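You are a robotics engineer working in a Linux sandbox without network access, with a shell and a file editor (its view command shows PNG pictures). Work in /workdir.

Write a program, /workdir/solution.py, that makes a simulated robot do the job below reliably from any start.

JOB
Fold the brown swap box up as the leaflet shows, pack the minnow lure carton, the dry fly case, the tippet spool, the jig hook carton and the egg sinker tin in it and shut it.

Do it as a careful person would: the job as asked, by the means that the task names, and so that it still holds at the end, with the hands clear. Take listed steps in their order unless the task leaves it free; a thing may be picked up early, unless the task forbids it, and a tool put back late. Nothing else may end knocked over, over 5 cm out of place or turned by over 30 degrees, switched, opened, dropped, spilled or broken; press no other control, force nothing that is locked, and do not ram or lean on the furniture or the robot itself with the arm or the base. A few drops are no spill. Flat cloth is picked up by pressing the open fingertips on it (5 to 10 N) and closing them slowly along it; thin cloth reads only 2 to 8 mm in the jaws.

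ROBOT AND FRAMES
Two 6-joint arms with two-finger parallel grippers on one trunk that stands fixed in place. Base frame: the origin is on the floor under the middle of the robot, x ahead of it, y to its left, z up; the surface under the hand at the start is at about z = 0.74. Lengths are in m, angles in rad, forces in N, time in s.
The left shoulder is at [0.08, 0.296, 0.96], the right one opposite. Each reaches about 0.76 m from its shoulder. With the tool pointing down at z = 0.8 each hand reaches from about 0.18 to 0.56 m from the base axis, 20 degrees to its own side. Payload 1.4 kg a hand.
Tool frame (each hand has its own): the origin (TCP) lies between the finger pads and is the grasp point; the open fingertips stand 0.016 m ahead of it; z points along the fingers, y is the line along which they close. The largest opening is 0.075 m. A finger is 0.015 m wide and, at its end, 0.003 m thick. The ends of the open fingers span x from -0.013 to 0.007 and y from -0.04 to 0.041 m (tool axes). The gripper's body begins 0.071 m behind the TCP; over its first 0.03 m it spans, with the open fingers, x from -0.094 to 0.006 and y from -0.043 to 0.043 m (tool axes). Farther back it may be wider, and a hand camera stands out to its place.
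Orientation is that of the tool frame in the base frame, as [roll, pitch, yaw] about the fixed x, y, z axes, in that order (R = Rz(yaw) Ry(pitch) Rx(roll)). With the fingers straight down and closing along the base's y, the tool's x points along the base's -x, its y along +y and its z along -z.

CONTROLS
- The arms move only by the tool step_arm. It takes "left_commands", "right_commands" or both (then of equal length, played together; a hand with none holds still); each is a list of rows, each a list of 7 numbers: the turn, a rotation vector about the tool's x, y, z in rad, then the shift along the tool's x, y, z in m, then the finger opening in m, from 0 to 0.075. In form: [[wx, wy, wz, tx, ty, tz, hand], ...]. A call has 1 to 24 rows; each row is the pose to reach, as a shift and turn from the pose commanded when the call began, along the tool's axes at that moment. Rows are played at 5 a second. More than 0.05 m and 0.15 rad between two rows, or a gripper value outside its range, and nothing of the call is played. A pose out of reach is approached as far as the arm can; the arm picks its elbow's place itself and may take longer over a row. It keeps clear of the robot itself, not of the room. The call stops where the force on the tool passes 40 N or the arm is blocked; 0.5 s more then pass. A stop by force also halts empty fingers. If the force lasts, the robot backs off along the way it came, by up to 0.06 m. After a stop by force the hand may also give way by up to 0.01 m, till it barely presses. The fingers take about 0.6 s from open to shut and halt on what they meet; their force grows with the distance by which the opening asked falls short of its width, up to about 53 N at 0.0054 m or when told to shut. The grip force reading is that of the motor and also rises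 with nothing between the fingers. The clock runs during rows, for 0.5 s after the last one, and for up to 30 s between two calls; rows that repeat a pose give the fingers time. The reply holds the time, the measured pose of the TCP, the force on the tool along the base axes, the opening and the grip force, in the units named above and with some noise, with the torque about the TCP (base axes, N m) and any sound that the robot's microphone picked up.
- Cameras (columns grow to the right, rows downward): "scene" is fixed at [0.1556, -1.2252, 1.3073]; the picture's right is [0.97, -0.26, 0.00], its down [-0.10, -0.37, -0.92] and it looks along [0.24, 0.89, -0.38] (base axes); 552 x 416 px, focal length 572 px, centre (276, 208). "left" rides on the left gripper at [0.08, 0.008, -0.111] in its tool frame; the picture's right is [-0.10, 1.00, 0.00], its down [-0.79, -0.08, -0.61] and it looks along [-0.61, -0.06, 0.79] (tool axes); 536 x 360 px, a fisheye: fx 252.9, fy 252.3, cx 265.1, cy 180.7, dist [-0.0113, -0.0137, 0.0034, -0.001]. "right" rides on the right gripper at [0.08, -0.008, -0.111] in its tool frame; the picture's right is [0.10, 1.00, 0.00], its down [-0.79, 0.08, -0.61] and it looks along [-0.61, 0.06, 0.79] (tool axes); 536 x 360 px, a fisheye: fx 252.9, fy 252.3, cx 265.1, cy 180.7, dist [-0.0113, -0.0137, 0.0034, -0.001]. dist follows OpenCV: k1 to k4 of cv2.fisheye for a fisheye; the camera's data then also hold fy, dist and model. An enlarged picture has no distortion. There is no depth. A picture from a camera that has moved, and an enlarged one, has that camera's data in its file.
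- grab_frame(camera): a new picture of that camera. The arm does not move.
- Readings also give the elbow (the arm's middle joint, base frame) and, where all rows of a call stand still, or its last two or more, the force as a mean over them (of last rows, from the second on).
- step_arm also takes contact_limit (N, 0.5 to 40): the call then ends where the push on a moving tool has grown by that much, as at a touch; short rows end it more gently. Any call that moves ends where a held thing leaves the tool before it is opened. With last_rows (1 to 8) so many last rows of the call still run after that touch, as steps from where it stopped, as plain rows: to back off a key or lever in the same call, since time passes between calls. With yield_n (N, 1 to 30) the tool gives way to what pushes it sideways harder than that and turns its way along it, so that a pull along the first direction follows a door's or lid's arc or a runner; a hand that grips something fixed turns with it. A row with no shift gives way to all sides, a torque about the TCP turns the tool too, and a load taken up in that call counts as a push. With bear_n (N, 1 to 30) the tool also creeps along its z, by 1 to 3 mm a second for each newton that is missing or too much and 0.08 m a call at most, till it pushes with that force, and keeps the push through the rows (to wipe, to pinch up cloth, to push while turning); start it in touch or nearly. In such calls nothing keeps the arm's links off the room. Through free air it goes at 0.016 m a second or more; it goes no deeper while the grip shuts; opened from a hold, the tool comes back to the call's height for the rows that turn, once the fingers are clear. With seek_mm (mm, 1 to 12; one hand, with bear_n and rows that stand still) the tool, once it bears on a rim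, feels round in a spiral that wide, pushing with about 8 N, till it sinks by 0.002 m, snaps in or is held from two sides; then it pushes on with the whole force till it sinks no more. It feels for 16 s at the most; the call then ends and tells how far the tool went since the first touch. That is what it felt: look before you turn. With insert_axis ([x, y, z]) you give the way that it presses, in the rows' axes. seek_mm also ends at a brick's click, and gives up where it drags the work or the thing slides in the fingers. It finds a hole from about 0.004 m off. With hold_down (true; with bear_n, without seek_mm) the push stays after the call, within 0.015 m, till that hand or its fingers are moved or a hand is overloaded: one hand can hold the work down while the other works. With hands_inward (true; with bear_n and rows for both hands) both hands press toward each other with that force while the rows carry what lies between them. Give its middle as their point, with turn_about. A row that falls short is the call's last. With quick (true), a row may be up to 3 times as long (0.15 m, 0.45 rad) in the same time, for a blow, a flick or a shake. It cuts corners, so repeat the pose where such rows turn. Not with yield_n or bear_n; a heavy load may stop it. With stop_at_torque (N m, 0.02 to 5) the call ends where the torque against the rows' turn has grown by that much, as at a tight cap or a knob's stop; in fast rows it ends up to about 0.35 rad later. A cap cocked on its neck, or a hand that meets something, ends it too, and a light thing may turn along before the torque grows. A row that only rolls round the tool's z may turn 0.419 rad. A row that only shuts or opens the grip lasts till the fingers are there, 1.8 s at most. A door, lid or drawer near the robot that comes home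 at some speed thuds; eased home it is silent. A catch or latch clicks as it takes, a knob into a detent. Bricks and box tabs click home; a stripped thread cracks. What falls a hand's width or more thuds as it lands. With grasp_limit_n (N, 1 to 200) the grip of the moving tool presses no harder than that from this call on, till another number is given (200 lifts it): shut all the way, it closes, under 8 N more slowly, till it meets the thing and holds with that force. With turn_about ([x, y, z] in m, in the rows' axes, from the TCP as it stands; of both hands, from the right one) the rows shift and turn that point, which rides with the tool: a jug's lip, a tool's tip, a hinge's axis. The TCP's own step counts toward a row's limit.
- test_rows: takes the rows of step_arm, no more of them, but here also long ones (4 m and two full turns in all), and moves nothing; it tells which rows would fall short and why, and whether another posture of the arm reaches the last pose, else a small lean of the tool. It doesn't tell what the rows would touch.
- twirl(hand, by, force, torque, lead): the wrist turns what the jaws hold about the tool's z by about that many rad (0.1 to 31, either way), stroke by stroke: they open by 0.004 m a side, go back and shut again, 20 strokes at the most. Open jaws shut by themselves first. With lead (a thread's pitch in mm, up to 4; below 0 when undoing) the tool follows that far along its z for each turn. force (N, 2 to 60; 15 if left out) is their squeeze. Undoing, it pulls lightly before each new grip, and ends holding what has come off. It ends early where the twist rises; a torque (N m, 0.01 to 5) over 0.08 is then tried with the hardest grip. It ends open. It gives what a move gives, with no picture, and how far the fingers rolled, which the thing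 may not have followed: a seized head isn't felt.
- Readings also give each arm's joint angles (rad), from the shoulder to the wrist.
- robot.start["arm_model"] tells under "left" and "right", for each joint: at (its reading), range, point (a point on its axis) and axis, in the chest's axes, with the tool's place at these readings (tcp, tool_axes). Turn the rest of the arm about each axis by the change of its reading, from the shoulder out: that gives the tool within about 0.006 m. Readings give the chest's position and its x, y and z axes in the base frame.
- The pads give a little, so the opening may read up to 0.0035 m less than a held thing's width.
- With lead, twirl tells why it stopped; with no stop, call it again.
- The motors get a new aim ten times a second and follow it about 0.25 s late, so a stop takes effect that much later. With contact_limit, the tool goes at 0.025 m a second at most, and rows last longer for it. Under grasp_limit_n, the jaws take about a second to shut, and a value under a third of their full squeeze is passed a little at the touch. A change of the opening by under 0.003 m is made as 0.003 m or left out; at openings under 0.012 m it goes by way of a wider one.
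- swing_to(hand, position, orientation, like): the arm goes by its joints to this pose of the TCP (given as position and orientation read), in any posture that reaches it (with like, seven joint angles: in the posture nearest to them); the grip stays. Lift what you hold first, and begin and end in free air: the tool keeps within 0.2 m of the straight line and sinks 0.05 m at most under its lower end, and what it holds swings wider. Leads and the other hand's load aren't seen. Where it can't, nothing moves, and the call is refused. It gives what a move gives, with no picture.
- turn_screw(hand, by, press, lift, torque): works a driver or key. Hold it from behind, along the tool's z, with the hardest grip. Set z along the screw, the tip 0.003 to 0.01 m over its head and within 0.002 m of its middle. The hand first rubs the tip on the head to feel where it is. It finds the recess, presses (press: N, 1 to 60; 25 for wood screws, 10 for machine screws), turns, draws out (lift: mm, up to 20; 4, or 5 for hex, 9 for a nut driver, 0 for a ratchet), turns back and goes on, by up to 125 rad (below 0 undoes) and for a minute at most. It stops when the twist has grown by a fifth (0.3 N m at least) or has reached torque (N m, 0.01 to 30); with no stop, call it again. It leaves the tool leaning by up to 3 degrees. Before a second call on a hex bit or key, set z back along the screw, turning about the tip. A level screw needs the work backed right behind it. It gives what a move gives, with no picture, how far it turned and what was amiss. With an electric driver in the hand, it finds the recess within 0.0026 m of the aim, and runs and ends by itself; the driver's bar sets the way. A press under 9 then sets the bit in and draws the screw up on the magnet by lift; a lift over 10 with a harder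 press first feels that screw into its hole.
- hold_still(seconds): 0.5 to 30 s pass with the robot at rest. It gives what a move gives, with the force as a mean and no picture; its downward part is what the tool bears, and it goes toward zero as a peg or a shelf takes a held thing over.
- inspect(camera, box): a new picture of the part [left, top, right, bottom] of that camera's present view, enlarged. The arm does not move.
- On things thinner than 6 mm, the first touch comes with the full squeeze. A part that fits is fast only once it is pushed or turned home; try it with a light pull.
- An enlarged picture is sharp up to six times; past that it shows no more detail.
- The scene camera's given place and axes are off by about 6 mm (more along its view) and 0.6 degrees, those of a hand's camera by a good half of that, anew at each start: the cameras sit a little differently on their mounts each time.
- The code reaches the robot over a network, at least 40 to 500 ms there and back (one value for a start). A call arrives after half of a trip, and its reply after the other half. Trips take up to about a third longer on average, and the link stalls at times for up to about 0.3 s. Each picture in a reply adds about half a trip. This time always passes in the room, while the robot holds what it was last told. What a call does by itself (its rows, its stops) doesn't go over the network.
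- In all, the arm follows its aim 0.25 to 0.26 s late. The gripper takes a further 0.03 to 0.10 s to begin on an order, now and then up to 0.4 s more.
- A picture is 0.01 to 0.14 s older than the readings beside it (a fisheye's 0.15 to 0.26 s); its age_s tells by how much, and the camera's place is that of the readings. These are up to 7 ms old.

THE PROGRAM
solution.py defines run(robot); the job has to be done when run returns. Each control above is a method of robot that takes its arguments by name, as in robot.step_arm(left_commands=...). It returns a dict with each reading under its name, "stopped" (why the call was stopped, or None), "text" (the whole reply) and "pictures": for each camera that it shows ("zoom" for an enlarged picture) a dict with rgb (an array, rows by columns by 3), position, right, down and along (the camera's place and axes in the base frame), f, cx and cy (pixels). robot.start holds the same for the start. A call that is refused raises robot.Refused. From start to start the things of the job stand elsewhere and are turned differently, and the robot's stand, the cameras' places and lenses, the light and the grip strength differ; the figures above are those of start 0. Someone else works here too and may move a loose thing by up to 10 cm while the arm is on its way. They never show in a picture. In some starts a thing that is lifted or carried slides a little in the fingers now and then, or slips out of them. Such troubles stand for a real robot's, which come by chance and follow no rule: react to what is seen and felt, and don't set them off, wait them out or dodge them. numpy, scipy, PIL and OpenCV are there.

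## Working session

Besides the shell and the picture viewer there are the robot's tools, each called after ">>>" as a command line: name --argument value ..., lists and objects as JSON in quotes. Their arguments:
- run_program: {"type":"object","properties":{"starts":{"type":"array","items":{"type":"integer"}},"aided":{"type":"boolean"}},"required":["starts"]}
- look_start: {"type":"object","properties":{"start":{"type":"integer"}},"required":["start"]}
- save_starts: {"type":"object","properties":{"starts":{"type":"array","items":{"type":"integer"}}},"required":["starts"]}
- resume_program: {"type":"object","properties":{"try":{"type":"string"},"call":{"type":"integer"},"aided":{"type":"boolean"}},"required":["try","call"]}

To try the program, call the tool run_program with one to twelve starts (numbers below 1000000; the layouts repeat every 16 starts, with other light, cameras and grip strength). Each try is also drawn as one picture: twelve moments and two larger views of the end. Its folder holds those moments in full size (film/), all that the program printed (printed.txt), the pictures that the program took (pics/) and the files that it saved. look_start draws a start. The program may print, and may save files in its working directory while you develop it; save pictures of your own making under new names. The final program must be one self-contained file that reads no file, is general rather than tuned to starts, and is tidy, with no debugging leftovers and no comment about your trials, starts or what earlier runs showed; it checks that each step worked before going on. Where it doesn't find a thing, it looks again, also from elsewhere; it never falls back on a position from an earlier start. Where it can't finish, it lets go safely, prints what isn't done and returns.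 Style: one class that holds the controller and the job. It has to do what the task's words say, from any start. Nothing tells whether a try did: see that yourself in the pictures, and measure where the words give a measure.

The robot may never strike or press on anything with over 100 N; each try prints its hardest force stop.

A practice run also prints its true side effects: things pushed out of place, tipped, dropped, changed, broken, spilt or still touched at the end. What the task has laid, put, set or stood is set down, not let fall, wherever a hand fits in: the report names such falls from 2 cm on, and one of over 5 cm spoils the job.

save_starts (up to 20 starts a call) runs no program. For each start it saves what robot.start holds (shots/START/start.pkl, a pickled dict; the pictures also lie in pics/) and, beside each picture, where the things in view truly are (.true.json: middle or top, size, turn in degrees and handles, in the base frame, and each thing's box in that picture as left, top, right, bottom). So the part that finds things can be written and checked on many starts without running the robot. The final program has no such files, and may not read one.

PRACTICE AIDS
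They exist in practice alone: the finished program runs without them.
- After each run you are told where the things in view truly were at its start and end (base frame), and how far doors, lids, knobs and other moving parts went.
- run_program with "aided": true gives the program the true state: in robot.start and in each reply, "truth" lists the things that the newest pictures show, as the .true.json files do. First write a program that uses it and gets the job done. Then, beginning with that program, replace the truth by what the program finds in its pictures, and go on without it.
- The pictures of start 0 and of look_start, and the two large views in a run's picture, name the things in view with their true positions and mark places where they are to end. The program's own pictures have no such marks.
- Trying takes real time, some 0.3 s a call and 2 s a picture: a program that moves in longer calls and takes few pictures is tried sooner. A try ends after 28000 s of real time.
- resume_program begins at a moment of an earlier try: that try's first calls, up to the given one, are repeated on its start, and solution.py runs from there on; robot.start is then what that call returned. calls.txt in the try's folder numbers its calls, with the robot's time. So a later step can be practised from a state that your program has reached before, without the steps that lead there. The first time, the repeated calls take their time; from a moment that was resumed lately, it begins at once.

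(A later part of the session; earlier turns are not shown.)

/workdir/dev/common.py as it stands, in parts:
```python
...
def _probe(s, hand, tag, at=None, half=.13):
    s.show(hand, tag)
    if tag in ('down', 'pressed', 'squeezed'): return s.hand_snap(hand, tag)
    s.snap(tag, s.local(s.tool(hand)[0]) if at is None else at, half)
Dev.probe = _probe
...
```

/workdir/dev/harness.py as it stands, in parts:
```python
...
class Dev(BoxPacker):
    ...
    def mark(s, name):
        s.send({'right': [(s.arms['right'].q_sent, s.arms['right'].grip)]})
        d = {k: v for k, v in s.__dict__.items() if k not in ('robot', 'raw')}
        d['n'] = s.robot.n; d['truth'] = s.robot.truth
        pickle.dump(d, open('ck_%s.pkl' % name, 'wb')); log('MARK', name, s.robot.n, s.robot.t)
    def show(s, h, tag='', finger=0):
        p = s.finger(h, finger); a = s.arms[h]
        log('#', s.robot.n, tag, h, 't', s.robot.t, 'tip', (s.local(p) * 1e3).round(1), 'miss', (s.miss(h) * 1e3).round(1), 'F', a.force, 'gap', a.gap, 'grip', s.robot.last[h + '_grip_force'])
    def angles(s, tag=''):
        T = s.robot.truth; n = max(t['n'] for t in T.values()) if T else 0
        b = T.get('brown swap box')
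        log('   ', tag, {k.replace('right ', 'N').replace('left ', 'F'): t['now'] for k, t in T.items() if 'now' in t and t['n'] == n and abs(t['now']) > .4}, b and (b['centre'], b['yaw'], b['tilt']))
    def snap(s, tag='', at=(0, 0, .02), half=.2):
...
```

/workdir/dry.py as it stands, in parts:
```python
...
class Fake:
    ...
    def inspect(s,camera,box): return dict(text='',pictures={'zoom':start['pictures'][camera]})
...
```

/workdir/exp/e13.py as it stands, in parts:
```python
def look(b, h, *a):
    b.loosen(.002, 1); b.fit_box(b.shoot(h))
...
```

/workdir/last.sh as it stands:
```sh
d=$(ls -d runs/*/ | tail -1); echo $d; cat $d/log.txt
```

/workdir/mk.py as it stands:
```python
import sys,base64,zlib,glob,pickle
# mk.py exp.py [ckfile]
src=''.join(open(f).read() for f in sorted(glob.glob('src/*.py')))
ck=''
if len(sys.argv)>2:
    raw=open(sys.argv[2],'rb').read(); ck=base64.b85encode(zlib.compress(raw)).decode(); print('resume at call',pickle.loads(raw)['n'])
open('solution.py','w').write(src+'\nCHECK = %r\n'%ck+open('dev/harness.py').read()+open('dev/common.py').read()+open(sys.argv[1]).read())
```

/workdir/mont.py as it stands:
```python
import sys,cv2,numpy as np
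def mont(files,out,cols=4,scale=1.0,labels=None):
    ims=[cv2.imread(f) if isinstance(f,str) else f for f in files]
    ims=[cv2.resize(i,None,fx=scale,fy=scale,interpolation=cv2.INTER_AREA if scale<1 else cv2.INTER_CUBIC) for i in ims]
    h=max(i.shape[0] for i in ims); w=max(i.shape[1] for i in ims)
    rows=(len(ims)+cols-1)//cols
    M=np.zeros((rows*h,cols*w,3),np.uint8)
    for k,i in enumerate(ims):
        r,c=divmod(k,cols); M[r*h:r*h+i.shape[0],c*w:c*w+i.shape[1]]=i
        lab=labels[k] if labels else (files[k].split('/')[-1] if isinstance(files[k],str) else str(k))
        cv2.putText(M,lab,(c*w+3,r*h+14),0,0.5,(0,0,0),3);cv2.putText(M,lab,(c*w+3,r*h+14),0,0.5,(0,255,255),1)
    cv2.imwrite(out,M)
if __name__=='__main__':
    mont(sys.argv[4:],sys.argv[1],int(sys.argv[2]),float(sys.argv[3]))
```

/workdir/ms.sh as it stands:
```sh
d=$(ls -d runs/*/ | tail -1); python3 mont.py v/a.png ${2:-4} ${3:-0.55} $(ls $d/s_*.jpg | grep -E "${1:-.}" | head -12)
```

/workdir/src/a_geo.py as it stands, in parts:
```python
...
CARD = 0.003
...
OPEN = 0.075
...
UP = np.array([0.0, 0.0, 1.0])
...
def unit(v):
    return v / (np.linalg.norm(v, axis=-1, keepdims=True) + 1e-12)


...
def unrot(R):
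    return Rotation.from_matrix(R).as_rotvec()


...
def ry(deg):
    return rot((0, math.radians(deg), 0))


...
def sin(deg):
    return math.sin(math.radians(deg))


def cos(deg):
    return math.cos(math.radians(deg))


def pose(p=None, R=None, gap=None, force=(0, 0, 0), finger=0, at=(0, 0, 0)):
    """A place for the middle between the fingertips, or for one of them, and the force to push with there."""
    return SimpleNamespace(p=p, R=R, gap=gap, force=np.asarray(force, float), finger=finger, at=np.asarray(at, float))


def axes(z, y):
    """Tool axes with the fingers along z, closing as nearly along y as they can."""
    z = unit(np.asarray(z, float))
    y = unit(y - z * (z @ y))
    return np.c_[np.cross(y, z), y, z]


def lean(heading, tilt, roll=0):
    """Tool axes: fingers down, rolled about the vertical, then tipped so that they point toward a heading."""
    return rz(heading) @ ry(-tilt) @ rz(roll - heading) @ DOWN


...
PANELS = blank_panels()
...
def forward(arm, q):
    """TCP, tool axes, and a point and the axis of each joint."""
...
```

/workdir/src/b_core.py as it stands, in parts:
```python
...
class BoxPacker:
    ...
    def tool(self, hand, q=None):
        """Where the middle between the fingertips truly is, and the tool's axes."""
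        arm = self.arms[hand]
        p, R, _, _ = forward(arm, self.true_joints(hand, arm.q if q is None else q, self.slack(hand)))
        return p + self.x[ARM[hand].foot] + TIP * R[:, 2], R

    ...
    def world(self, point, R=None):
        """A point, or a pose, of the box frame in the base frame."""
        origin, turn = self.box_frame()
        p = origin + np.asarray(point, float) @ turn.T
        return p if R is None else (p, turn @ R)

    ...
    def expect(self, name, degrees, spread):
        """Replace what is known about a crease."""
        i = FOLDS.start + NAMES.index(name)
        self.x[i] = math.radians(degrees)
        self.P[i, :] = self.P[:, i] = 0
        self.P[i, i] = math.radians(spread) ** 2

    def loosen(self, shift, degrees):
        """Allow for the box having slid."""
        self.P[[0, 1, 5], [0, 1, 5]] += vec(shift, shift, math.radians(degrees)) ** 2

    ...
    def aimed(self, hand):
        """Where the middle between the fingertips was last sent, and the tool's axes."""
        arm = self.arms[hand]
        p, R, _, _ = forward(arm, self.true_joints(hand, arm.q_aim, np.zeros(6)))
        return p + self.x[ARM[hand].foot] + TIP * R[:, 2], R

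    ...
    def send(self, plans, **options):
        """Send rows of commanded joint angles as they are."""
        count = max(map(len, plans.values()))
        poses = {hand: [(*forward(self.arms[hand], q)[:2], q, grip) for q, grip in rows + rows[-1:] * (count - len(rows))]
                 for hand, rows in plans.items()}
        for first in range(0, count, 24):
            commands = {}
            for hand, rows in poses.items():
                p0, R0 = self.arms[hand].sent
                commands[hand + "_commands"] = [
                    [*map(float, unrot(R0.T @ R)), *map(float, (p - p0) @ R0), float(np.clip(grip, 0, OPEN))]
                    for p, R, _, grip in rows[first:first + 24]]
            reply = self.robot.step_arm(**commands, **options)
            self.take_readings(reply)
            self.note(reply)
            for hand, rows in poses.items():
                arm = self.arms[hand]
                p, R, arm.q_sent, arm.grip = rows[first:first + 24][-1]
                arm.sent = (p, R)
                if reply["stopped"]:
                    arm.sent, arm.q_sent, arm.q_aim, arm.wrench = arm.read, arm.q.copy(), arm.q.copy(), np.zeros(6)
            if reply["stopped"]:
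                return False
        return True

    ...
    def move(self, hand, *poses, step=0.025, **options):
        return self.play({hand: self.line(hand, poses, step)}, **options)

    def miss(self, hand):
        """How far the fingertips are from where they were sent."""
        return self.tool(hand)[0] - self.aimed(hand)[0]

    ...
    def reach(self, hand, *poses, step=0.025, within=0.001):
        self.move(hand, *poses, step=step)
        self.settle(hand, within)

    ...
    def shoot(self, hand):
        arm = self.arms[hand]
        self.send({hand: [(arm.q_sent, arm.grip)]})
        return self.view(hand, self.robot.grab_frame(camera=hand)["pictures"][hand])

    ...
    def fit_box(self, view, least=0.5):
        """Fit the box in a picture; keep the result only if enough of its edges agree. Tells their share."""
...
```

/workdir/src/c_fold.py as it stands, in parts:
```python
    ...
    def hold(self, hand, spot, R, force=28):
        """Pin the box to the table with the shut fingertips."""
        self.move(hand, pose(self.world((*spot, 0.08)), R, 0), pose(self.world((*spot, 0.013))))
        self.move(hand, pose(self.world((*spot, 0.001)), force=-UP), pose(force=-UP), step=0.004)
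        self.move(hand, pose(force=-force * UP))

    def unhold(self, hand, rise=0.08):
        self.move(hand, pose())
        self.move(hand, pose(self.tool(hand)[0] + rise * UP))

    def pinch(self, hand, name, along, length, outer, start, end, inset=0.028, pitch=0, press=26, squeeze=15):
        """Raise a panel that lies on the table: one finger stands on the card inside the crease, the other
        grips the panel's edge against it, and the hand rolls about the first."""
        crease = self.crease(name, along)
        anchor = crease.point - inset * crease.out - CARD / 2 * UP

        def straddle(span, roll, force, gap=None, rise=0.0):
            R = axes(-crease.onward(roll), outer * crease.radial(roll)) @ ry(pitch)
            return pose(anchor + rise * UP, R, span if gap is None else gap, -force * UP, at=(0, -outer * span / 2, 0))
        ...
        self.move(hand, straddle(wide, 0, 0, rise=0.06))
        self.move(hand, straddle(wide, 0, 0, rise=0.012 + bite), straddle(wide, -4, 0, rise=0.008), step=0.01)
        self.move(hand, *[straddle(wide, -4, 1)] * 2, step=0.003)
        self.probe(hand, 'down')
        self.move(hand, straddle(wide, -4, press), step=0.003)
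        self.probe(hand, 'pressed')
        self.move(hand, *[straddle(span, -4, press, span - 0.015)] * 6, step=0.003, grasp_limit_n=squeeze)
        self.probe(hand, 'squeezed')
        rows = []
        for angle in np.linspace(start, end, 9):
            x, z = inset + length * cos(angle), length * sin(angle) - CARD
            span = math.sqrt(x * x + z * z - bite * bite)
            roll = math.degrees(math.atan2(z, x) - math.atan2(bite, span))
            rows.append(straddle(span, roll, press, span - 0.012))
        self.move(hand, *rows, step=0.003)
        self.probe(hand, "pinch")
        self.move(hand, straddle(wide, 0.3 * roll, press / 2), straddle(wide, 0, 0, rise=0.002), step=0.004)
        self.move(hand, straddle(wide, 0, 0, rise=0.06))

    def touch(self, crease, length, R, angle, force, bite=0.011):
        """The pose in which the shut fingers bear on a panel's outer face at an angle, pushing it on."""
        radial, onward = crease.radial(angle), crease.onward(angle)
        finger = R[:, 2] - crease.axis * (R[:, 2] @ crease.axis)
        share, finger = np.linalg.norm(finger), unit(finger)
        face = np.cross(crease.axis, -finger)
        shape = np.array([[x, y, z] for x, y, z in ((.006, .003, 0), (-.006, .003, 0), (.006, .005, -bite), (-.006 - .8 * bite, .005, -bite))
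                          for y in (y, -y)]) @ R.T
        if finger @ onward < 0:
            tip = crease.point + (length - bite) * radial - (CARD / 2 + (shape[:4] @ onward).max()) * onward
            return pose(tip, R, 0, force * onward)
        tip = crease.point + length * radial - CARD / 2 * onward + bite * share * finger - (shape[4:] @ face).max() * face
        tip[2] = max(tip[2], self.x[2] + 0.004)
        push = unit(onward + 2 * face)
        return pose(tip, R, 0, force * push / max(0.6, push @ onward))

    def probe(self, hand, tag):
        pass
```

View /workdir/v/a.png

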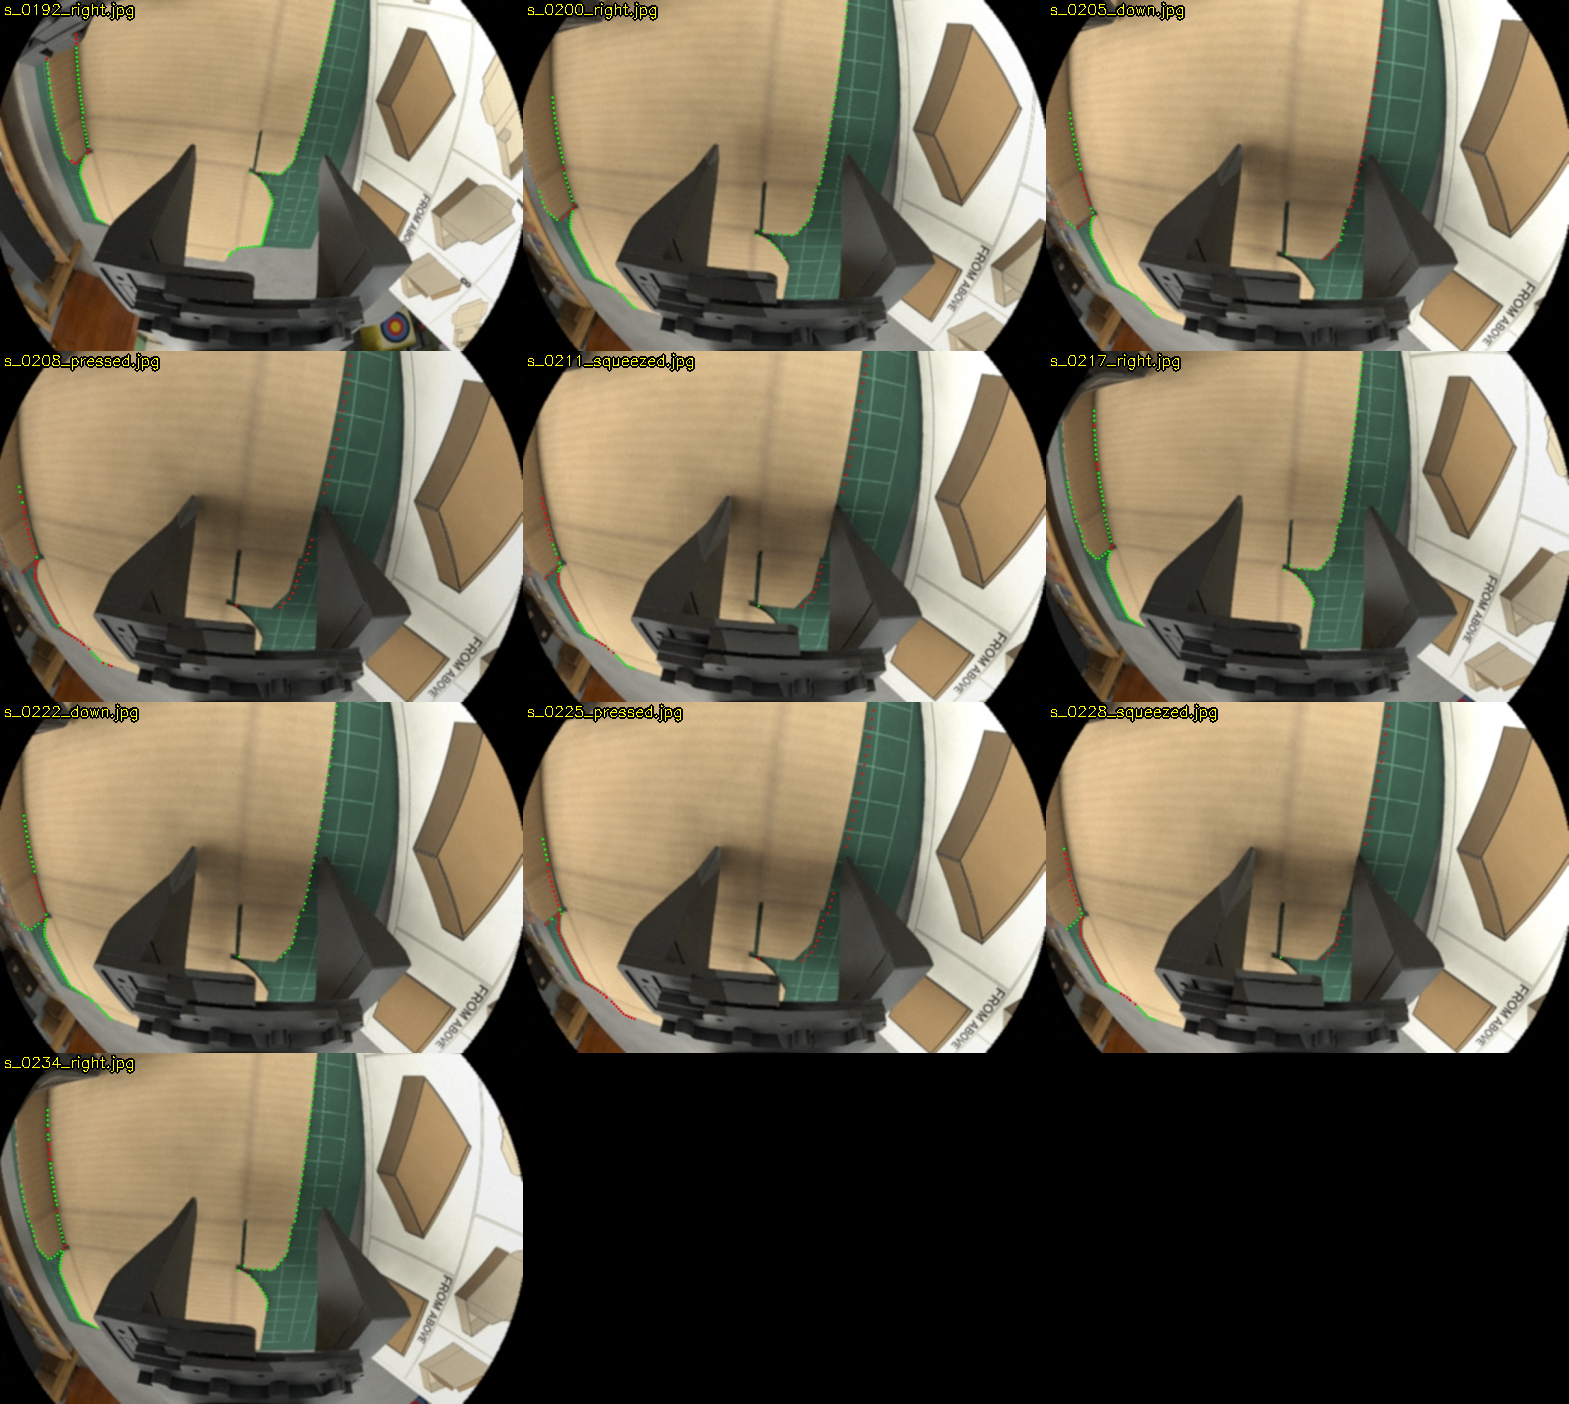

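```bash
cd /workdir && python3 - <<'E'
s=open('/workdir/src/c_fold.py').read()
i=s.index('    def pinch'); j=s.index('    def touch')
open('/workdir/dev/pinch_old.txt','w').write(s[i:j])
s=s[:i]+'''    def lift_edge(self, hand, name, along, length, way, end, press=14, pitch=0, lead=0):
        """Raise a panel that lies on the table: the back of a shut finger presses on its edge and turns with it."""
        crease = self.crease(name, along)

        def on_edge(angle, outside=0.0, inward=0.0, onward=0.0):
            radial, up = crease.radial(angle), crease.onward(angle)
            R = axes(-crease.onward(angle + lead), way * crease.radial(angle + lead)) @ ry(pitch)
            tip = crease.point + (length + 0.003 + outside) * radial - CARD / 2 * up
            return pose(tip, R, 0, onward * up - inward * radial)

        start = on_edge(0, 0.007)
        self.move(hand, pose(start.p + 0.05 * UP, start.R, 0))
        self.reach(hand, pose(start.p + 0.008 * UP), step=0.012)
        self.move(hand, *[on_edge(0, 0.007, 0, -2)] * 2, on_edge(0, -0.002, 2, -3), step=0.002)
        self.probe(hand, "down")
        self.move(hand, on_edge(0, 0, press, -3), step=0.003)
        self.probe(hand, "pressed")
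        for a, b in ((0, end / 2), (end / 2, end)):
            self.move(hand, *[on_edge(angle, 0, press, 1 + angle / 15) for angle in np.linspace(a, b, 6)], step=0.003)
            self.probe(hand, "lifted")
        self.move(hand, on_edge(0.4 * end, 0, 0.3 * press), on_edge(0.3 * end, 0.008), step=0.003)
        self.move(hand, pose(start.p + 0.05 * UP, start.R))

'''+s[j:]
open('/workdir/src/c_fold.py','w').write(s)
s=open('/workdir/dev/common.py').read()
s=s.replace("if tag in ('down', 'pressed', 'squeezed'): return s.hand_snap(hand, tag)","if tag in ('down', 'pressed', 'squeezed'): return")
s+='''def look(b, h, **exp):
    for k, v in exp.items(): b.expect(k, *v)
    b.loosen(.002, 1); b.fit_box(b.shoot(h))
'''
open('/workdir/dev/common.py','w').write(s)
E
cat > exp/e14.py <<'E'
def main(b):
    h = 'right'
    b.expect('sideF', 0, .1)
    b.move(h, pose(gap=0), grasp_limit_n=200)
    b.lift_edge(h, 'sideF', -.04, .043, 1, 40, 14); look(b, h, sideF=(12, 8)); b.mark('lifted')
E
python3 mk.py exp/e14.py runs/025_start15/ck_pinched.pkl && python3 dry.py
```

```text
resume at call 235Traceback (most recent call last):
  File "/workdir/dry.py", line 32, in <module>
    M['main'](b); print('dry ok',b.robot.n,'calls',round(f.t),'s')
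    ~~~~~~~~~^^^
  File "/workdir/solution.py", line 941, in main
    b.lift_edge(h, 'sideF', -.04, .043, 1, 40, 14); look(b, h, sideF=(12, 8)); b.mark('lifted')
    ~~~~~~~~~~~^^^^^^^^^^^^^^^^^^^^^^^^^^^^^^^^^^^
  File "/workdir/solution.py", line 763, in lift_edge
    self.move(hand, on_edge(0, 0, press, -3), step=0.003)
    ~~~~~~~~~^^^^^^^^^^^^^^^^^^^^^^^^^^^^^^^^^^^^^^^^^^^^
  File "/workdir/solution.py", line 464, in move
    return self.play({hand: self.line(hand, poses, step)}, **options)
           ~~~~~~~~~^^^^^^^^^^^^^^^^^^^^^^^^^^^^^^^^^^^^^^^^^^^^^^^^^
  File "/workdir/solution.py", line 433, in play
    return self.send(leads, **options)
           ~~~~~~~~~^^^^^^^^^^^^^^^^^^
  File "/workdir/solution.py", line 447, in send
    reply = self.robot.step_arm(**commands, **options)
  File "/workdir/solution.py", line 810, in g
    r = f(**a); s.eat(r); s.t = r.get('time_s', s.t)
  File "/workdir/dry.py", line 24, in step_arm
    r=np.array(r); assert np.linalg.norm(r[3:6]-last[3:])<=.05 and np.linalg.norm(M['unrot'](M['rot'](r[:3])@M['rot'](last[:3]).T))<=.15,('row too long',r,last); last=r[:6]
                          ^^^^^^^^^^^^^^^^^^^^^^^^^^^^^^^^^^^^^^^^^^^^^^^^^^^^^^^^^^^^^^^^^^^^^^^^^^^^^^^^^^^^^^^^^^^^^^^^^^^^^^^^^^^^^^
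AssertionError: ('row too long', array([ 0.15575211, -0.01520875, -0.02372925, -0.00053624, -0.03677399,  0.01588808,  0.        ]), array([0., 0., 0., 0., 0., 0.]))
```

```bash
cd /workdir && python3 - <<'E'
s=open('/workdir/src/b_core.py').read()
i=s.index("        count = max(map(len, plans.values()))"); j=s.index("        for first in range(0, count, 24):")
s=s[:i]+'''        poses = {hand: [(*self.arms[hand].sent, self.arms[hand].q_sent, self.arms[hand].grip)] for hand in plans}
        for i in range(max(map(len, plans.values()))):
            steps, parts = {}, 1
            for hand, rows in plans.items():
                (p0, R0, q0, _), (q, grip) = poses[hand][-1], rows[min(i, len(rows) - 1)]
                p, R = forward(self.arms[hand], q)[:2]
                parts = max(parts, math.ceil(max(np.linalg.norm(p - p0) / 0.045, np.linalg.norm(unrot(R0.T @ R)) / 0.13)))
                steps[hand] = q0, q, grip
            for hand, (q0, q1, grip) in steps.items():
                poses[hand] += [(*forward(self.arms[hand], q)[:2], q, grip) for q in np.linspace(q0, q1, parts + 1)[1:]]
        poses = {hand: rows[1:] for hand, rows in poses.items()}
        count = max(map(len, poses.values()))
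'''+s[j:]
open('/workdir/src/b_core.py','w').write(s)
E
python3 mk.py exp/e14.py runs/025_start15/ck_pinched.pkl && python3 dry.py
```

```text
resume at call 235
   clearance right -4 at call 243
   clearance right 0 at call 245
dry ok 248 calls 19 s
```

>>> resume_program --try "025_start15" --call 235 --aided true

```text
start 15: the program ran to its end; ended at 316 s after 19 calls; force stops 0; side effects: swap box is still touched; picture: runs/026_start15/film.png
truly, at the start (base frame, m): brown swap box middle [0.4, -0.09, 0.741], turned -180.0 degrees; minnow lure carton middle [0.505, 0.23, 0.76], turned -90.0 degrees; brown swap box inside top [0.4, -0.092, 0.743], turned -180.0 degrees; dry fly case middle [0.42, 0.27, 0.757], turned -90.0 degrees; tippet spool middle [0.49, 0.136, 0.757], turned 102.0 degrees; jig hook carton middle [0.42, 0.178, 0.757], turned -90.0 degrees; egg sinker tin middle [0.339, 0.27, 0.758], turned 23.0 degrees; brown swap box right side middle [0.277, -0.09, 0.741], turned to 0.0 degrees (shut 90.0, open 0.0); brown swap box right front ear middle [0.277, 0.015, 0.741], turned to -0.0 degrees (shut 90.0, open 0.0); brown swap box front wall middle [0.4, 0.013, 0.741], turned to -0.0 degrees (shut 90.0, open 0.0); brown swap box right back ear middle [0.277, -0.193, 0.741], turned to 0.0 degrees (shut 90.0, open 0.0); brown swap box wall top middle [0.4, 0.038, 0.741], turned to -0.0 degrees (shut 90.0, open 0.0); brown swap box inner wall middle [0.4, 0.062, 0.741], turned to 0.0 degrees (shut 90.0, open 0.0); brown swap box back wall middle [0.4, -0.194, 0.741], turned to -0.0 degrees (shut 90.0, open 0.0); swap goods board middle [0.4, 0.23, 0.744], turned -90.0 degrees; brown swap box right lid wing middle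 [0.287, -0.294, 0.741], turned to 0.0 degrees (shut 90.0, open 0.0)
truly, at the end (base frame, m): brown swap box middle [0.406, -0.099, 0.741], turned 170.0 degrees; brown swap box inside top [0.406, -0.101, 0.743], turned 170.0 degrees; dry fly case middle [0.42, 0.27, 0.757], turned -90.0 degrees; jig hook carton middle [0.42, 0.178, 0.757], turned -90.0 degrees; egg sinker tin middle [0.339, 0.27, 0.758], turned 23.0 degrees; brown swap box front wall middle [0.424, 0.002, 0.742], turned to 0.1 degrees (shut 90.0, open 0.0); brown swap box wall top middle [0.428, 0.027, 0.742], turned to -0.0 degrees (shut 90.0, open 0.0); brown swap box left side middle [0.527, -0.12, 0.741], turned to -0.0 degrees (shut 90.0, open 0.0); brown swap box right front ear middle [0.318, 0.023, 0.762], turned to -6.6 degrees (shut 90.0, open 0.0); brown swap box right side middle [0.303, -0.082, 0.763], turned to 82.7 degrees (shut 90.0, open 0.0); brown swap box inner wall middle [0.432, 0.051, 0.742], turned to -0.0 degrees (shut 90.0, open 0.0); brown swap box left back ear middle [0.509, -0.221, 0.742], turned to 0.1 degrees (shut 90.0, open 0.0); box leaflet middle [0.716, -0.122, 0.873], turned -79.0 degrees; brown swap box left front ear middle [0.545, -0.017, 0.742], turned to 0.2 degrees (shut 90.0, open 0.0); brown swap box back wall middle [0.388, -0.201, 0.742], turned to 0.0 degrees (shut 90.0, open 0.0); brown swap box right back ear middle [0.283, -0.182, 0.762], turned to -6.6 degrees (shut 90.0, open 0.0)
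truly, parts that move: brown swap box right side turns from 90 (shut) to 0 (open) degrees: 0 at the start, 0 to 82.9 on the way, 82.7 at the end; brown swap box right front ear turns from 90 (shut) to 0 (open) degrees: -0 at the start, -6.6 to -0 on the way, -6.6 at the end; brown swap box front wall turns from 90 (shut) to 0 (open) degrees: -0 at the start, -0 to 0.1 on the way, 0.1 at the end; brown swap box right back ear turns from 90 (shut) to 0 (open) degrees: 0 at the start, -6.6 to 0 on the way, -6.6 at the end; brown swap box wall top turns from 90 (shut) to 0 (open) degrees: -0 at the start, -0 to -0 on the way, -0 at the end; brown swap box inner wall turns from 90 (shut) to 0 (open) degrees: 0 at the start, 0 to 0 on the way, -0 at the end; brown swap box back wall turns from 90 (shut) to 0 (open) degrees: -0 at the start, -0 to -0 on the way, 0 at the end; brown swap box right lid wing turns from 90 (shut) to 0 (open) degrees: 0 at the start, 0 to 0 on the way, 0 at the end
```

```bash
cd /workdir && sh last.sh | cut -c1-220
```

```text
runs/026_start15/
# 244 down right t 301.2 tip [149.8 -39.8   0.6] miss [ 4.3 -0.   0.6] F [10.5  1.2  2.2] gap 0.0 grip 36.2
# 245 pressed right t 302.6 tip [141.8 -38.1  -1.3] miss [-5.5  2.2 -1.3] F [18.2 -2.2  3.7] gap 0.0 grip 36.2
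# 246 lifted right t 305.5 tip [123.4 -51.5  -1.6] miss [-22.4 -10.3 -17.5] F [11.4 -3.9  3.4] gap 0.0 grip 36.2
    lifted {'Nside': 82.7, 'Nfront ear': -6.6} ([0.41, -0.099, 0.741], 172.0, 0)
   clearance right -1 at call 248
# 248 lifted right t 308.6 tip [105.6 -54.1  -2.5] miss [-32.9 -12.4 -32.4] F [ 8.2 -2.5  6.1] gap 0.0 grip 36.6
    lifted {'Nside': 82.7, 'Nfront ear': -6.6, 'Nback ear': -6.6} ([0.406, -0.099, 0.741], 170.0, 0)
   clearance right 5 at call 250
  fit 0253_right 0.2 112 shift [0. 0. 0.] sideF 12/-0 sideN 80/83 bearN -2/-7
MARK lifted 254 315.7
```

```bash
cd /workdir && for r in 016 017 018 019 022; do echo == $r; grep -E "sq|up" runs/${r}_start15/log.txt | cut -c1-150 | head -7; done; sh ms.sh 'lifted|right' 3 0.7
```

```text
== 016
== 017
# 62 sq right t 99.6 tip [-86.9  -0.5   0.8] miss [-8.6 -0.4  2.8] F [-2.5 -0.8 19.3] gap 0.0612 grip 7.3
# 63 up0 right t 102.2 tip [-85.4   0.8   0.3] miss [-7.4  0.4  0.4] F [-3.1 -1.8 16.2] gap 0.0598 grip 9.3
    up0 {'Nside': 19.6} ([0.399, -0.09, 0.741], -180.0, 0)
# 70 sq right t 109.5 tip [-87.    1.8   0.5] miss [-8.6  1.9  2.6] F [ 0.3  1.2 21.3] gap 0.0608 grip 14.1
# 71 up1 right t 113.8 tip [-86.7   1.9  -0.3] miss [-6.9  1.9 -2.3] F [-5.7 -3.4 16.3] gap 0.0504 grip 0.0
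    up1 {'Nside': 7.1} ([0.4, -0.091, 0.741], 180.0, 0)
# 77 sq right t 121.8 tip [-86.9   1.2   0.7] miss [-9.1  1.2  2.5] F [-0.2  2.1 20.9] gap 0.0572 grip 13.1
== 018
# 66 sq right t 102.7 tip [-80.4   0.2  -0.9] miss [-6.   0.4  0.8] F [-2.1 -0.8 27.2] gap 0.0691 grip 11.3
    sq {} ([0.398, -0.09, 0.741], -180.0, 0)
== 019
# 62 sq right t 100.8 tip [-81.8  -0.9  -3. ] miss [-7.4 -0.7 -1.1] F [-1.7 -1.  26.2] gap 0.0691 grip 14.9
    sq {} ([0.398, -0.09, 0.741], -180.0, 0)
# 79 sq right t 119.2 tip [-82.5  -0.4  -3.2] miss [-8.9 -0.3 -1.3] F [-1.7 -0.5 27.4] gap 0.0706 grip 13.7
    sq {'Nside': 5.8} ([0.397, -0.09, 0.741], -180.0, 0)
== 022
# 116 sq right t 155.7 tip [-81.2  -1.6  -3.9] miss [-7.9 -1.2 -2.1] F [-1.2 -0.6 26.2] gap 0.0677 grip 13.9
# 117 up right t 159.8 tip [-79.3   0.3  -2.5] miss [-4.4  0.3 -3.2] F [-4.4 -2.2 26.5] gap 0.0486 grip 5.4
    up {'Nside': 71.1} ([0.415, -0.095, 0.741], 178.0, 0)
```

View /workdir/v/a.png

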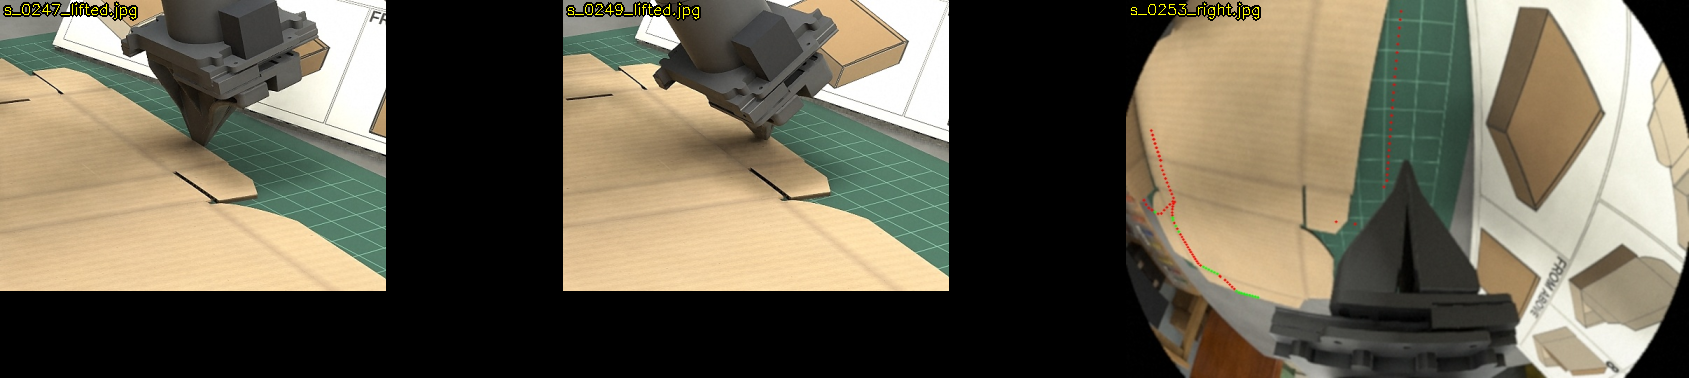

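```bash
cd /workdir && python3 - <<'E'
s=open('/workdir/src/c_fold.py').read()
i=s.index('    def lift_edge'); j=s.index('    def touch')
s=s[:i]+'''    def pinch(self, hand, name, along, length, outer, start, end, inset=0.026, pitch=0, press=26, squeeze=14, dip=-3):
        """Raise a panel that lies on the table: one finger stands on the card inside the crease, the other
        grips the panel's edge against it, and the hand rolls about the first."""
        crease = self.crease(name, along)
        anchor = crease.point - inset * crease.out

        def straddle(span, roll, force, gap=None, rise=0.0):
            R = axes(-crease.onward(roll), outer * crease.radial(roll)) @ ry(pitch)
            return pose(anchor + rise * UP, R, span if gap is None else gap, -force * UP, at=(0, -outer * span / 2, 0))

        span, bite = inset + length * cos(start), length * sin(start)
        wide = min(OPEN, span + 0.006)
        self.move(hand, straddle(wide, 0, 0, rise=0.06))
        self.reach(hand, straddle(wide, 0, 0, rise=0.012 + bite), straddle(wide, dip, 0, rise=0.008), step=0.01)
        self.move(hand, *[straddle(wide, dip, 1)] * 2, step=0.003)
        self.move(hand, straddle(wide, dip, press), step=0.003)
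        self.probe(hand, 'pressed')
        self.move(hand, *[straddle(span, dip, press, span - 0.025)] * 6, step=0.003, grasp_limit_n=squeeze)
        self.probe(hand, 'squeezed')
        for angle in np.linspace(start, end, 5)[1:]:
            x, z = inset + length * cos(angle), length * sin(angle) - CARD
            span = math.sqrt(x * x + z * z - bite * bite)
            roll = math.degrees(math.atan2(z, x) - math.atan2(bite, span))
            self.move(hand, straddle(span, roll, press, span - 0.025), step=0.003)
            self.probe(hand, "pinch")
        self.move(hand, straddle(wide, 0.3 * roll, press / 2), straddle(wide, 0, 0, rise=0.002), step=0.004)
        self.move(hand, straddle(wide, 0, 0, rise=0.06))

'''+s[j:]
open('/workdir/src/c_fold.py','w').write(s)
h=open('/workdir/dev/harness.py').read()
h=h.replace("'miss', (s.miss(h) * 1e3).round(1), 'F'","'miss', (s.miss(h) * 1e3).round(1), np.degrees(unrot(s.tool(h)[1] @ s.aimed(h)[1].T)).round(1), 'F'")
open('/workdir/dev/harness.py','w').write(h)
c=open('/workdir/dev/common.py').read()
c=c.replace("    s.snap(tag, s.local","    if tag == 'pinch':\n        cv2.imwrite('s_%04d_%s.jpg' % (s.robot.n, tag), s.robot.inspect(camera=hand, box=[168, 95, 368, 230])['pictures']['zoom']['rgb'][:, :, ::-1]); return s.angles()\n    s.snap(tag, s.local")
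open('/workdir/dev/common.py','w').write(c)
E
cat > exp/e14.py <<'E'
def main(b):
    h = 'right'
    b.expect('sideF', 0, .1)
    b.pinch(h, 'sideF', -.055, .043, 1, 0, 26); look(b, h, sideF=(6, 5)); b.mark('p1')
    b.pinch(h, 'sideF', -.055, .043, 1, b.angle('sideF'), 42); look(b, h, sideF=(14, 8)); b.mark('p2')
E
python3 mk.py exp/e14.py runs/025_start15/ck_pinched.pkl && python3 dry.py
```

```text
resume at call 235
   clearance right 8 at call 264
   clearance right 14 at call 266
dry ok 269 calls 36 s
```

>>> resume_program --try "025_start15" --call 235 --aided true

```text
start 15: the program ran to its end; ended at 336 s after 42 calls; force stops 0; side effects: swap box is still touched; picture: runs/027_start15/film.png
truly, at the start (base frame, m): brown swap box middle [0.4, -0.09, 0.741], turned -180.0 degrees; minnow lure carton middle [0.505, 0.23, 0.76], turned -90.0 degrees; brown swap box inside top [0.4, -0.092, 0.743], turned -180.0 degrees; dry fly case middle [0.42, 0.27, 0.757], turned -90.0 degrees; tippet spool middle [0.49, 0.136, 0.757], turned 102.0 degrees; jig hook carton middle [0.42, 0.178, 0.757], turned -90.0 degrees; egg sinker tin middle [0.339, 0.27, 0.758], turned 23.0 degrees; brown swap box right side middle [0.277, -0.09, 0.741], turned to 0.0 degrees (shut 90.0, open 0.0); brown swap box right front ear middle [0.277, 0.015, 0.741], turned to -0.0 degrees (shut 90.0, open 0.0); brown swap box front wall middle [0.4, 0.013, 0.741], turned to -0.0 degrees (shut 90.0, open 0.0); brown swap box right back ear middle [0.277, -0.193, 0.741], turned to 0.0 degrees (shut 90.0, open 0.0); brown swap box wall top middle [0.4, 0.038, 0.741], turned to -0.0 degrees (shut 90.0, open 0.0); brown swap box inner wall middle [0.4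, 0.062, 0.741], turned to 0.0 degrees (shut 90.0, open 0.0); brown swap box back wall middle [0.4, -0.194, 0.741], turned to -0.0 degrees (shut 90.0, open 0.0); swap goods board middle [0.4, 0.23, 0.744], turned -90.0 degrees; brown swap box right lid wing middle [0.287, -0.294, 0.741], turned to 0.0 degrees (shut 90.0, open 0.0)
truly, at the end (base frame, m): brown swap box middle [0.425, -0.099, 0.741], turned 177.0 degrees; brown swap box inside top [0.425, -0.1, 0.743], turned 177.0 degrees; dry fly case middle [0.42, 0.27, 0.757], turned -90.0 degrees; jig hook carton middle [0.42, 0.178, 0.757], turned -90.0 degrees; egg sinker tin middle [0.339, 0.27, 0.758], turned 23.0 degrees; brown swap box front wall middle [0.43, 0.005, 0.742], turned to 0.3 degrees (shut 90.0, open 0.0); brown swap box left back ear middle [0.542, -0.207, 0.748], turned to 0.0 degrees (shut 90.0, open 0.0); brown swap box wall top middle [0.431, 0.029, 0.742], turned to -0.0 degrees (shut 90.0, open 0.0); brown swap box left side middle [0.547, -0.104, 0.748], turned to 17.8 degrees (shut 90.0, open 0.0); brown swap box right front ear middle [0.323, 0.011, 0.762], turned to -6.6 degrees (shut 90.0, open 0.0); brown swap box right side middle [0.321, -0.094, 0.763], turned to 82.9 degrees (shut 90.0, open 0.0); brown swap box inner wall middle [0.432, 0.054, 0.742], turned to -0.0 degrees (shut 90.0, open 0.0); brown swap box back wall middle [0.42, -0.202, 0.742], turned to 0.0 degrees (shut 90.0, open 0.0); brown swap box left front ear middle [0.552, 0.001, 0.748], turned to 0.1 degrees (shut 90.0, open 0.0); brown swap box left lid wing middle [0.528, -0.308, 0.742], turned to 0.1 degrees (shut 90.0, open 0.0); box leaflet middle [0.716, -0.122, 0.873], turned -79.0 degrees
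truly, parts that move: brown swap box right side turns from 90 (shut) to 0 (open) degrees: 0 at the start, 0 to 82.9 on the way, 82.9 at the end; brown swap box right front ear turns from 90 (shut) to 0 (open) degrees: -0 at the start, -6.6 to -0 on the way, -6.6 at the end; brown swap box front wall turns from 90 (shut) to 0 (open) degrees: -0 at the start, -0 to 0.3 on the way, 0.3 at the end; brown swap box right back ear turns from 90 (shut) to 0 (open) degrees: 0 at the start, -6.6 to 0 on the way, -6.6 at the end; brown swap box wall top turns from 90 (shut) to 0 (open) degrees: -0 at the start, -0 to -0 on the way, -0 at the end; brown swap box inner wall turns from 90 (shut) to 0 (open) degrees: 0 at the start, 0 to 0 on the way, -0 at the end; brown swap box back wall turns from 90 (shut) to 0 (open) degrees: -0 at the start, -0 to -0 on the way, 0 at the end; brown swap box right lid wing turns from 90 (shut) to 0 (open) degrees: 0 at the start, 0 to 0 on the way, 0 at the end
```

```bash
cd /workdir && sh last.sh | cut -c1-180; sh ms.sh 'pinch' 4 0.6
```

```text
runs/027_start15/
# 244 pressed right t 300.9 tip [110.7 -56.9  -4.3] miss [-2.4 -1.8 -3.8] [-0.8  0.3  0.5] F [-4.5 -1.6 27.6] gap 0.0731 grip 0.0
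# 245 squeezed right t 302.7 tip [110.3 -57.7  -4.9] miss [ 0.2 -2.8 -4.6] [-0.8 -0.2  0.5] F [ 2.7  0.7 25.6] gap 0.0652 grip 13.4
# 246 pinch right t 304.0 tip [108.7 -58.   -2.5] miss [-1.4 -2.9 -5. ] [0.  0.3 0.4] F [ 5.4 -0.2 24.4] gap 0.0652 grip 12.0
     {'Nside': 82.9, 'Nfront ear': -6.6, 'Nback ear': -6.6, 'Fside': 6.7} ([0.425, -0.099, 0.741], 177.0, 0)
# 248 pinch right t 305.2 tip [108.1 -58.   -0.3] miss [-1.5 -2.9 -5.2] [0.3 0.2 0.4] F [ 4.7 -1.8 23.8] gap 0.0644 grip 10.2
     {'Nside': 82.9, 'Nfront ear': -6.6, 'Nback ear': -6.6, 'Fside': 13.2} ([0.425, -0.099, 0.741], 177.0, 0)
# 250 pinch right t 307.0 tip [105.6 -58.    1.1] miss [-3.4 -2.8 -6. ] [0.2 0.7 0.5] F [ 2.2 -0.6 23.6] gap 0.0641 grip 14.7
     {'Nside': 82.9, 'Nfront ear': -6.6, 'Nback ear': -6.6, 'Fside': 19.2} ([0.425, -0.099, 0.741], 177.0, 0)
# 252 pinch right t 308.3 tip [104.  -58.3   3.4] miss [-4.  -3.1 -6. ] [0.2 1.1 0.4] F [ 5.4 -0.1 23.4] gap 0.0634 grip 11.1
     {'Nside': 82.9, 'Nfront ear': -6.6, 'Nback ear': -6.6, 'Fside': 25.0} ([0.425, -0.099, 0.741], 177.0, 0)
  fit 0257_right 0.97 142 shift [-0.4  0.7  0.1] sideN 79/83 bearN -2/-7
MARK p1 258 314.0
# 263 pressed right t 321.2 tip [111.5 -56.6  -5. ] miss [-1.3 -1.6 -4.5] [-0.6  0.   0.3] F [-2.8 -0.7 26.7] gap 0.0742 grip 0.0
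# 264 squeezed right t 323.1 tip [110.6 -57.1  -4.3] miss [ 0.7 -2.2 -4. ] [-0.5 -0.3  0.2] F [ 1.2  0.1 25.1] gap 0.0644 grip 11.6
# 265 pinch right t 324.9 tip [108.  -56.8  -1.7] miss [-1.4 -1.7 -5. ] [0.4 0.5 0.3] F [ 3.5  0.  23.8] gap 0.0637 grip 14.3
     {'Nside': 82.9, 'Nfront ear': -6.6, 'Nback ear': -6.6, 'Fside': 15.8} ([0.425, -0.099, 0.741], 177.0, 0)
# 267 pinch right t 326.3 tip [106.5 -57.    0.8] miss [-2.1 -1.8 -5.5] [0.7 0.9 0.4] F [ 5.  -0.5 23.4] gap 0.063 grip 10.9
     {'Nside': 82.9, 'Nfront ear': -6.6, 'Nback ear': -6.6, 'Fside': 24.0} ([0.425, -0.099, 0.741], 177.0, 0)
# 269 pinch right t 328.3 tip [103.1 -56.9   2.7] miss [-4.1 -1.7 -6.5] [0.4 1.  0.4] F [ 4.3 -0.6 23.5] gap 0.0616 grip 11.5
     {'Nside': 82.9, 'Nfront ear': -6.6, 'Nback ear': -6.6, 'Fside': 33.1} ([0.425, -0.099, 0.741], 177.0, 0)
   clearance right 10 at call 271
# 271 pinch right t 330.3 tip [101.4 -56.7   5.2] miss [-4.  -1.5 -6.7] [0.2 0.9 0.5] F [ 4.6 -1.1 21.9] gap 0.0594 grip 9.4
     {'Nside': 82.9, 'Nfront ear': -6.6, 'Nback ear': -6.6, 'Fside': 41.6} ([0.425, -0.099, 0.741], 177.0, 0)
  fit 0276_right 0.99 142 shift [-0.6  0.3  0.1] sideF 19/18 sideN 79/83
MARK p2 277 336.2
```

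```bash
cd /workdir && python3 - <<'E'
s=open('/workdir/src/c_fold.py').read()
s=s.replace("        self.probe(hand, 'pressed')\n","").replace("        self.probe(hand, 'squeezed')\n","")
s=s.replace('''        for angle in np.linspace(start, end, 5)[1:]:
''','''        rows = []
        for angle in np.linspace(start, end, 9)[1:]:
''').replace('''            self.move(hand, straddle(span, roll, press, span - 0.025), step=0.003)
            self.probe(hand, "pinch")
''','''            rows.append(straddle(span, roll, press, span - 0.025))
        self.move(hand, *rows, step=0.003)
        self.probe(hand, "pinch")
''').replace("        self.move(hand, straddle(wide, 0, 0, rise=0.06))\n\n","        self.move(hand, straddle(wide, 0, 0, rise=0.06), grasp_limit_n=200)\n\n")
s=s.replace('''        push = unit(onward + 2 * face)
        return pose(tip, R, 0, force * push / max(0.6, push @ onward))
''','''        push = unit(onward + 2 * face)
        return pose(tip, R, 0, force * push / max(0.45, push @ onward))

    def fold_ear(self, hand, name, R, end):
        """Swing an ear in with the shut fingers, and past square so that it stays."""
        crease = self.crease(name, -0.002 * np.sign(PANELS[name].pivot[0]))
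        depth = 0.02 / -R[2, 2]
        shape = np.array([[x, y, z] for x, y, z in ((.006, .003, 0), (-.006, .003, 0), (.006, .006, -depth), (-.006 - .8 * depth, .006, -depth))
                          for y in (y, -y)]) @ R.T

        def against(angle, force=0.0, off=0.0):
            radial, onward = crease.radial(angle), crease.onward(angle)
            weights = np.exp((shape @ onward - (shape @ onward).max()) / 0.002)
            tip = crease.point + (0.031 - weights @ shape @ radial / weights.sum()) * radial
            return pose(tip - (CARD / 2 + off + (shape @ onward).max()) * onward, R, 0, force * onward)

        start = self.angle(name)
        first = against(start, 0, 0.008)
        self.move(hand, pose(first.p + 0.06 * UP, R, 0), pose(first.p + 0.02 * UP))
        self.move(hand, first, *[against(angle, 1) for angle in np.linspace(start, end, 12)], step=0.006)
        self.probe(hand, "ear")
        self.move(hand, *[against(angle) for angle in np.linspace(end, 70, 4)[1:]], step=0.008)
        self.move(hand, pose(self.aimed(hand)[0] + 0.07 * UP))
''')
open('/workdir/src/c_fold.py','w').write(s)
c=open('/workdir/dev/common.py').read()
i=c.index("    if tag == 'pinch':"); j=c.index("    s.snap(tag, s.local")
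c=c[:i]+"    if tag == 'pinch': return\n"+c[j:]
open('/workdir/dev/common.py','w').write(c)
E
cat > exp/e15.py <<'E'
def main(b):
    h = 'right'
    R = lean(0, 0, -90); c = b.crease('sideF', -.055); th = b.angle('sideF')
    p0 = b.touch(c, .043, R, th, 0).p + .007 * c.out
    b.move(h, pose(p0 + .05 * UP, R, 0), pose(p0 + .01 * UP)); b.move(h, pose(p0), b.touch(c, .043, R, th, 1.5), step=.004); b.probe(h, 'touch')
    for top, F in ((45, 2.5), (80, 3), (135, 4), (145, 8)):
        R = lean(0, 0 if top < 50 else 10, -90)
        b.move(h, *[b.touch(c, .043, R, a, F) for a in np.linspace(th, top, 6)[1:]], step=.003); th = top; b.probe(h, 'th%d' % top)
    b.move(h, b.touch(c, .043, R, 110, 2), b.touch(c, .043, R, 80, 0), b.touch(c, .043, R, 60, 0), step=.005); b.move(h, pose(b.tool(h)[0] + .06 * UP))
    look(b, h, sideF=(80, 8), fearF=(-3, 4), bearF=(-3, 4)); b.mark('far')
    b.fold_ear(h, 'bearF', lean(0, 12, -30), 150); look(b, h, bearF=(80, 12), sideF=(b.angle('sideF'), 3))
    b.move(h, pose(b.world((-.06, -.15, .1)), lean(45, 10, -30)))
    b.fold_ear(h, 'bearN', lean(45, 10, 60), 150); look(b, h, bearN=(80, 12), sideN=(b.angle('sideN'), 3)); b.mark('bears')
    b.move(h, pose(b.world((-.03, -.15, .1))))
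    b.unhold('left'); b.move('left', pose(b.world((0, .16, .12))))
    b.hold(h, (0, -.03), lean(60, 30, 60), 20); h = 'left'
    b.move(h, pose(b.world((.1, .14, .1)), lean(-40, 30, -40))); look(b, h)
    b.fold_ear(h, 'fearF', lean(-40, 30, -40), 150); look(b, h, fearF=(80, 12), sideF=(b.angle('sideF'), 3))
    b.move(h, pose(b.world((-.08, .16, .1))))
    b.fold_ear(h, 'fearN', lean(-60, 30, -60), 150); look(b, h, fearN=(80, 12), sideN=(b.angle('sideN'), 3)); b.snap('ears'); b.mark('fears')
E
python3 mk.py exp/e15.py runs/027_start15/ck_p2.pkl && python3 dry.py
```

```text
resume at call 277
   clearance right 13 at call 285
   clearance right 6 at call 287
   clearance right 10 at call 289
   clearance right 8 at call 294
   clearance right 14 at call 297
   clearance right -1 at call 303
   clearance right 6 at call 306
dry ok 337 calls 96 s
```

```bash
cd /workdir && sed -i "s/lean(45, 10, 60), 150/lean(60, 15, -20), 150/" exp/e15.py && python3 mk.py exp/e15.py runs/027_start15/ck_p2.pkl && python3 dry.py
```

```text
resume at call 277
   clearance right 13 at call 285
   clearance right 6 at call 287
   clearance right 10 at call 289
   clearance right 8 at call 294
   clearance right 14 at call 297
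dry ok 337 calls 96 s
```

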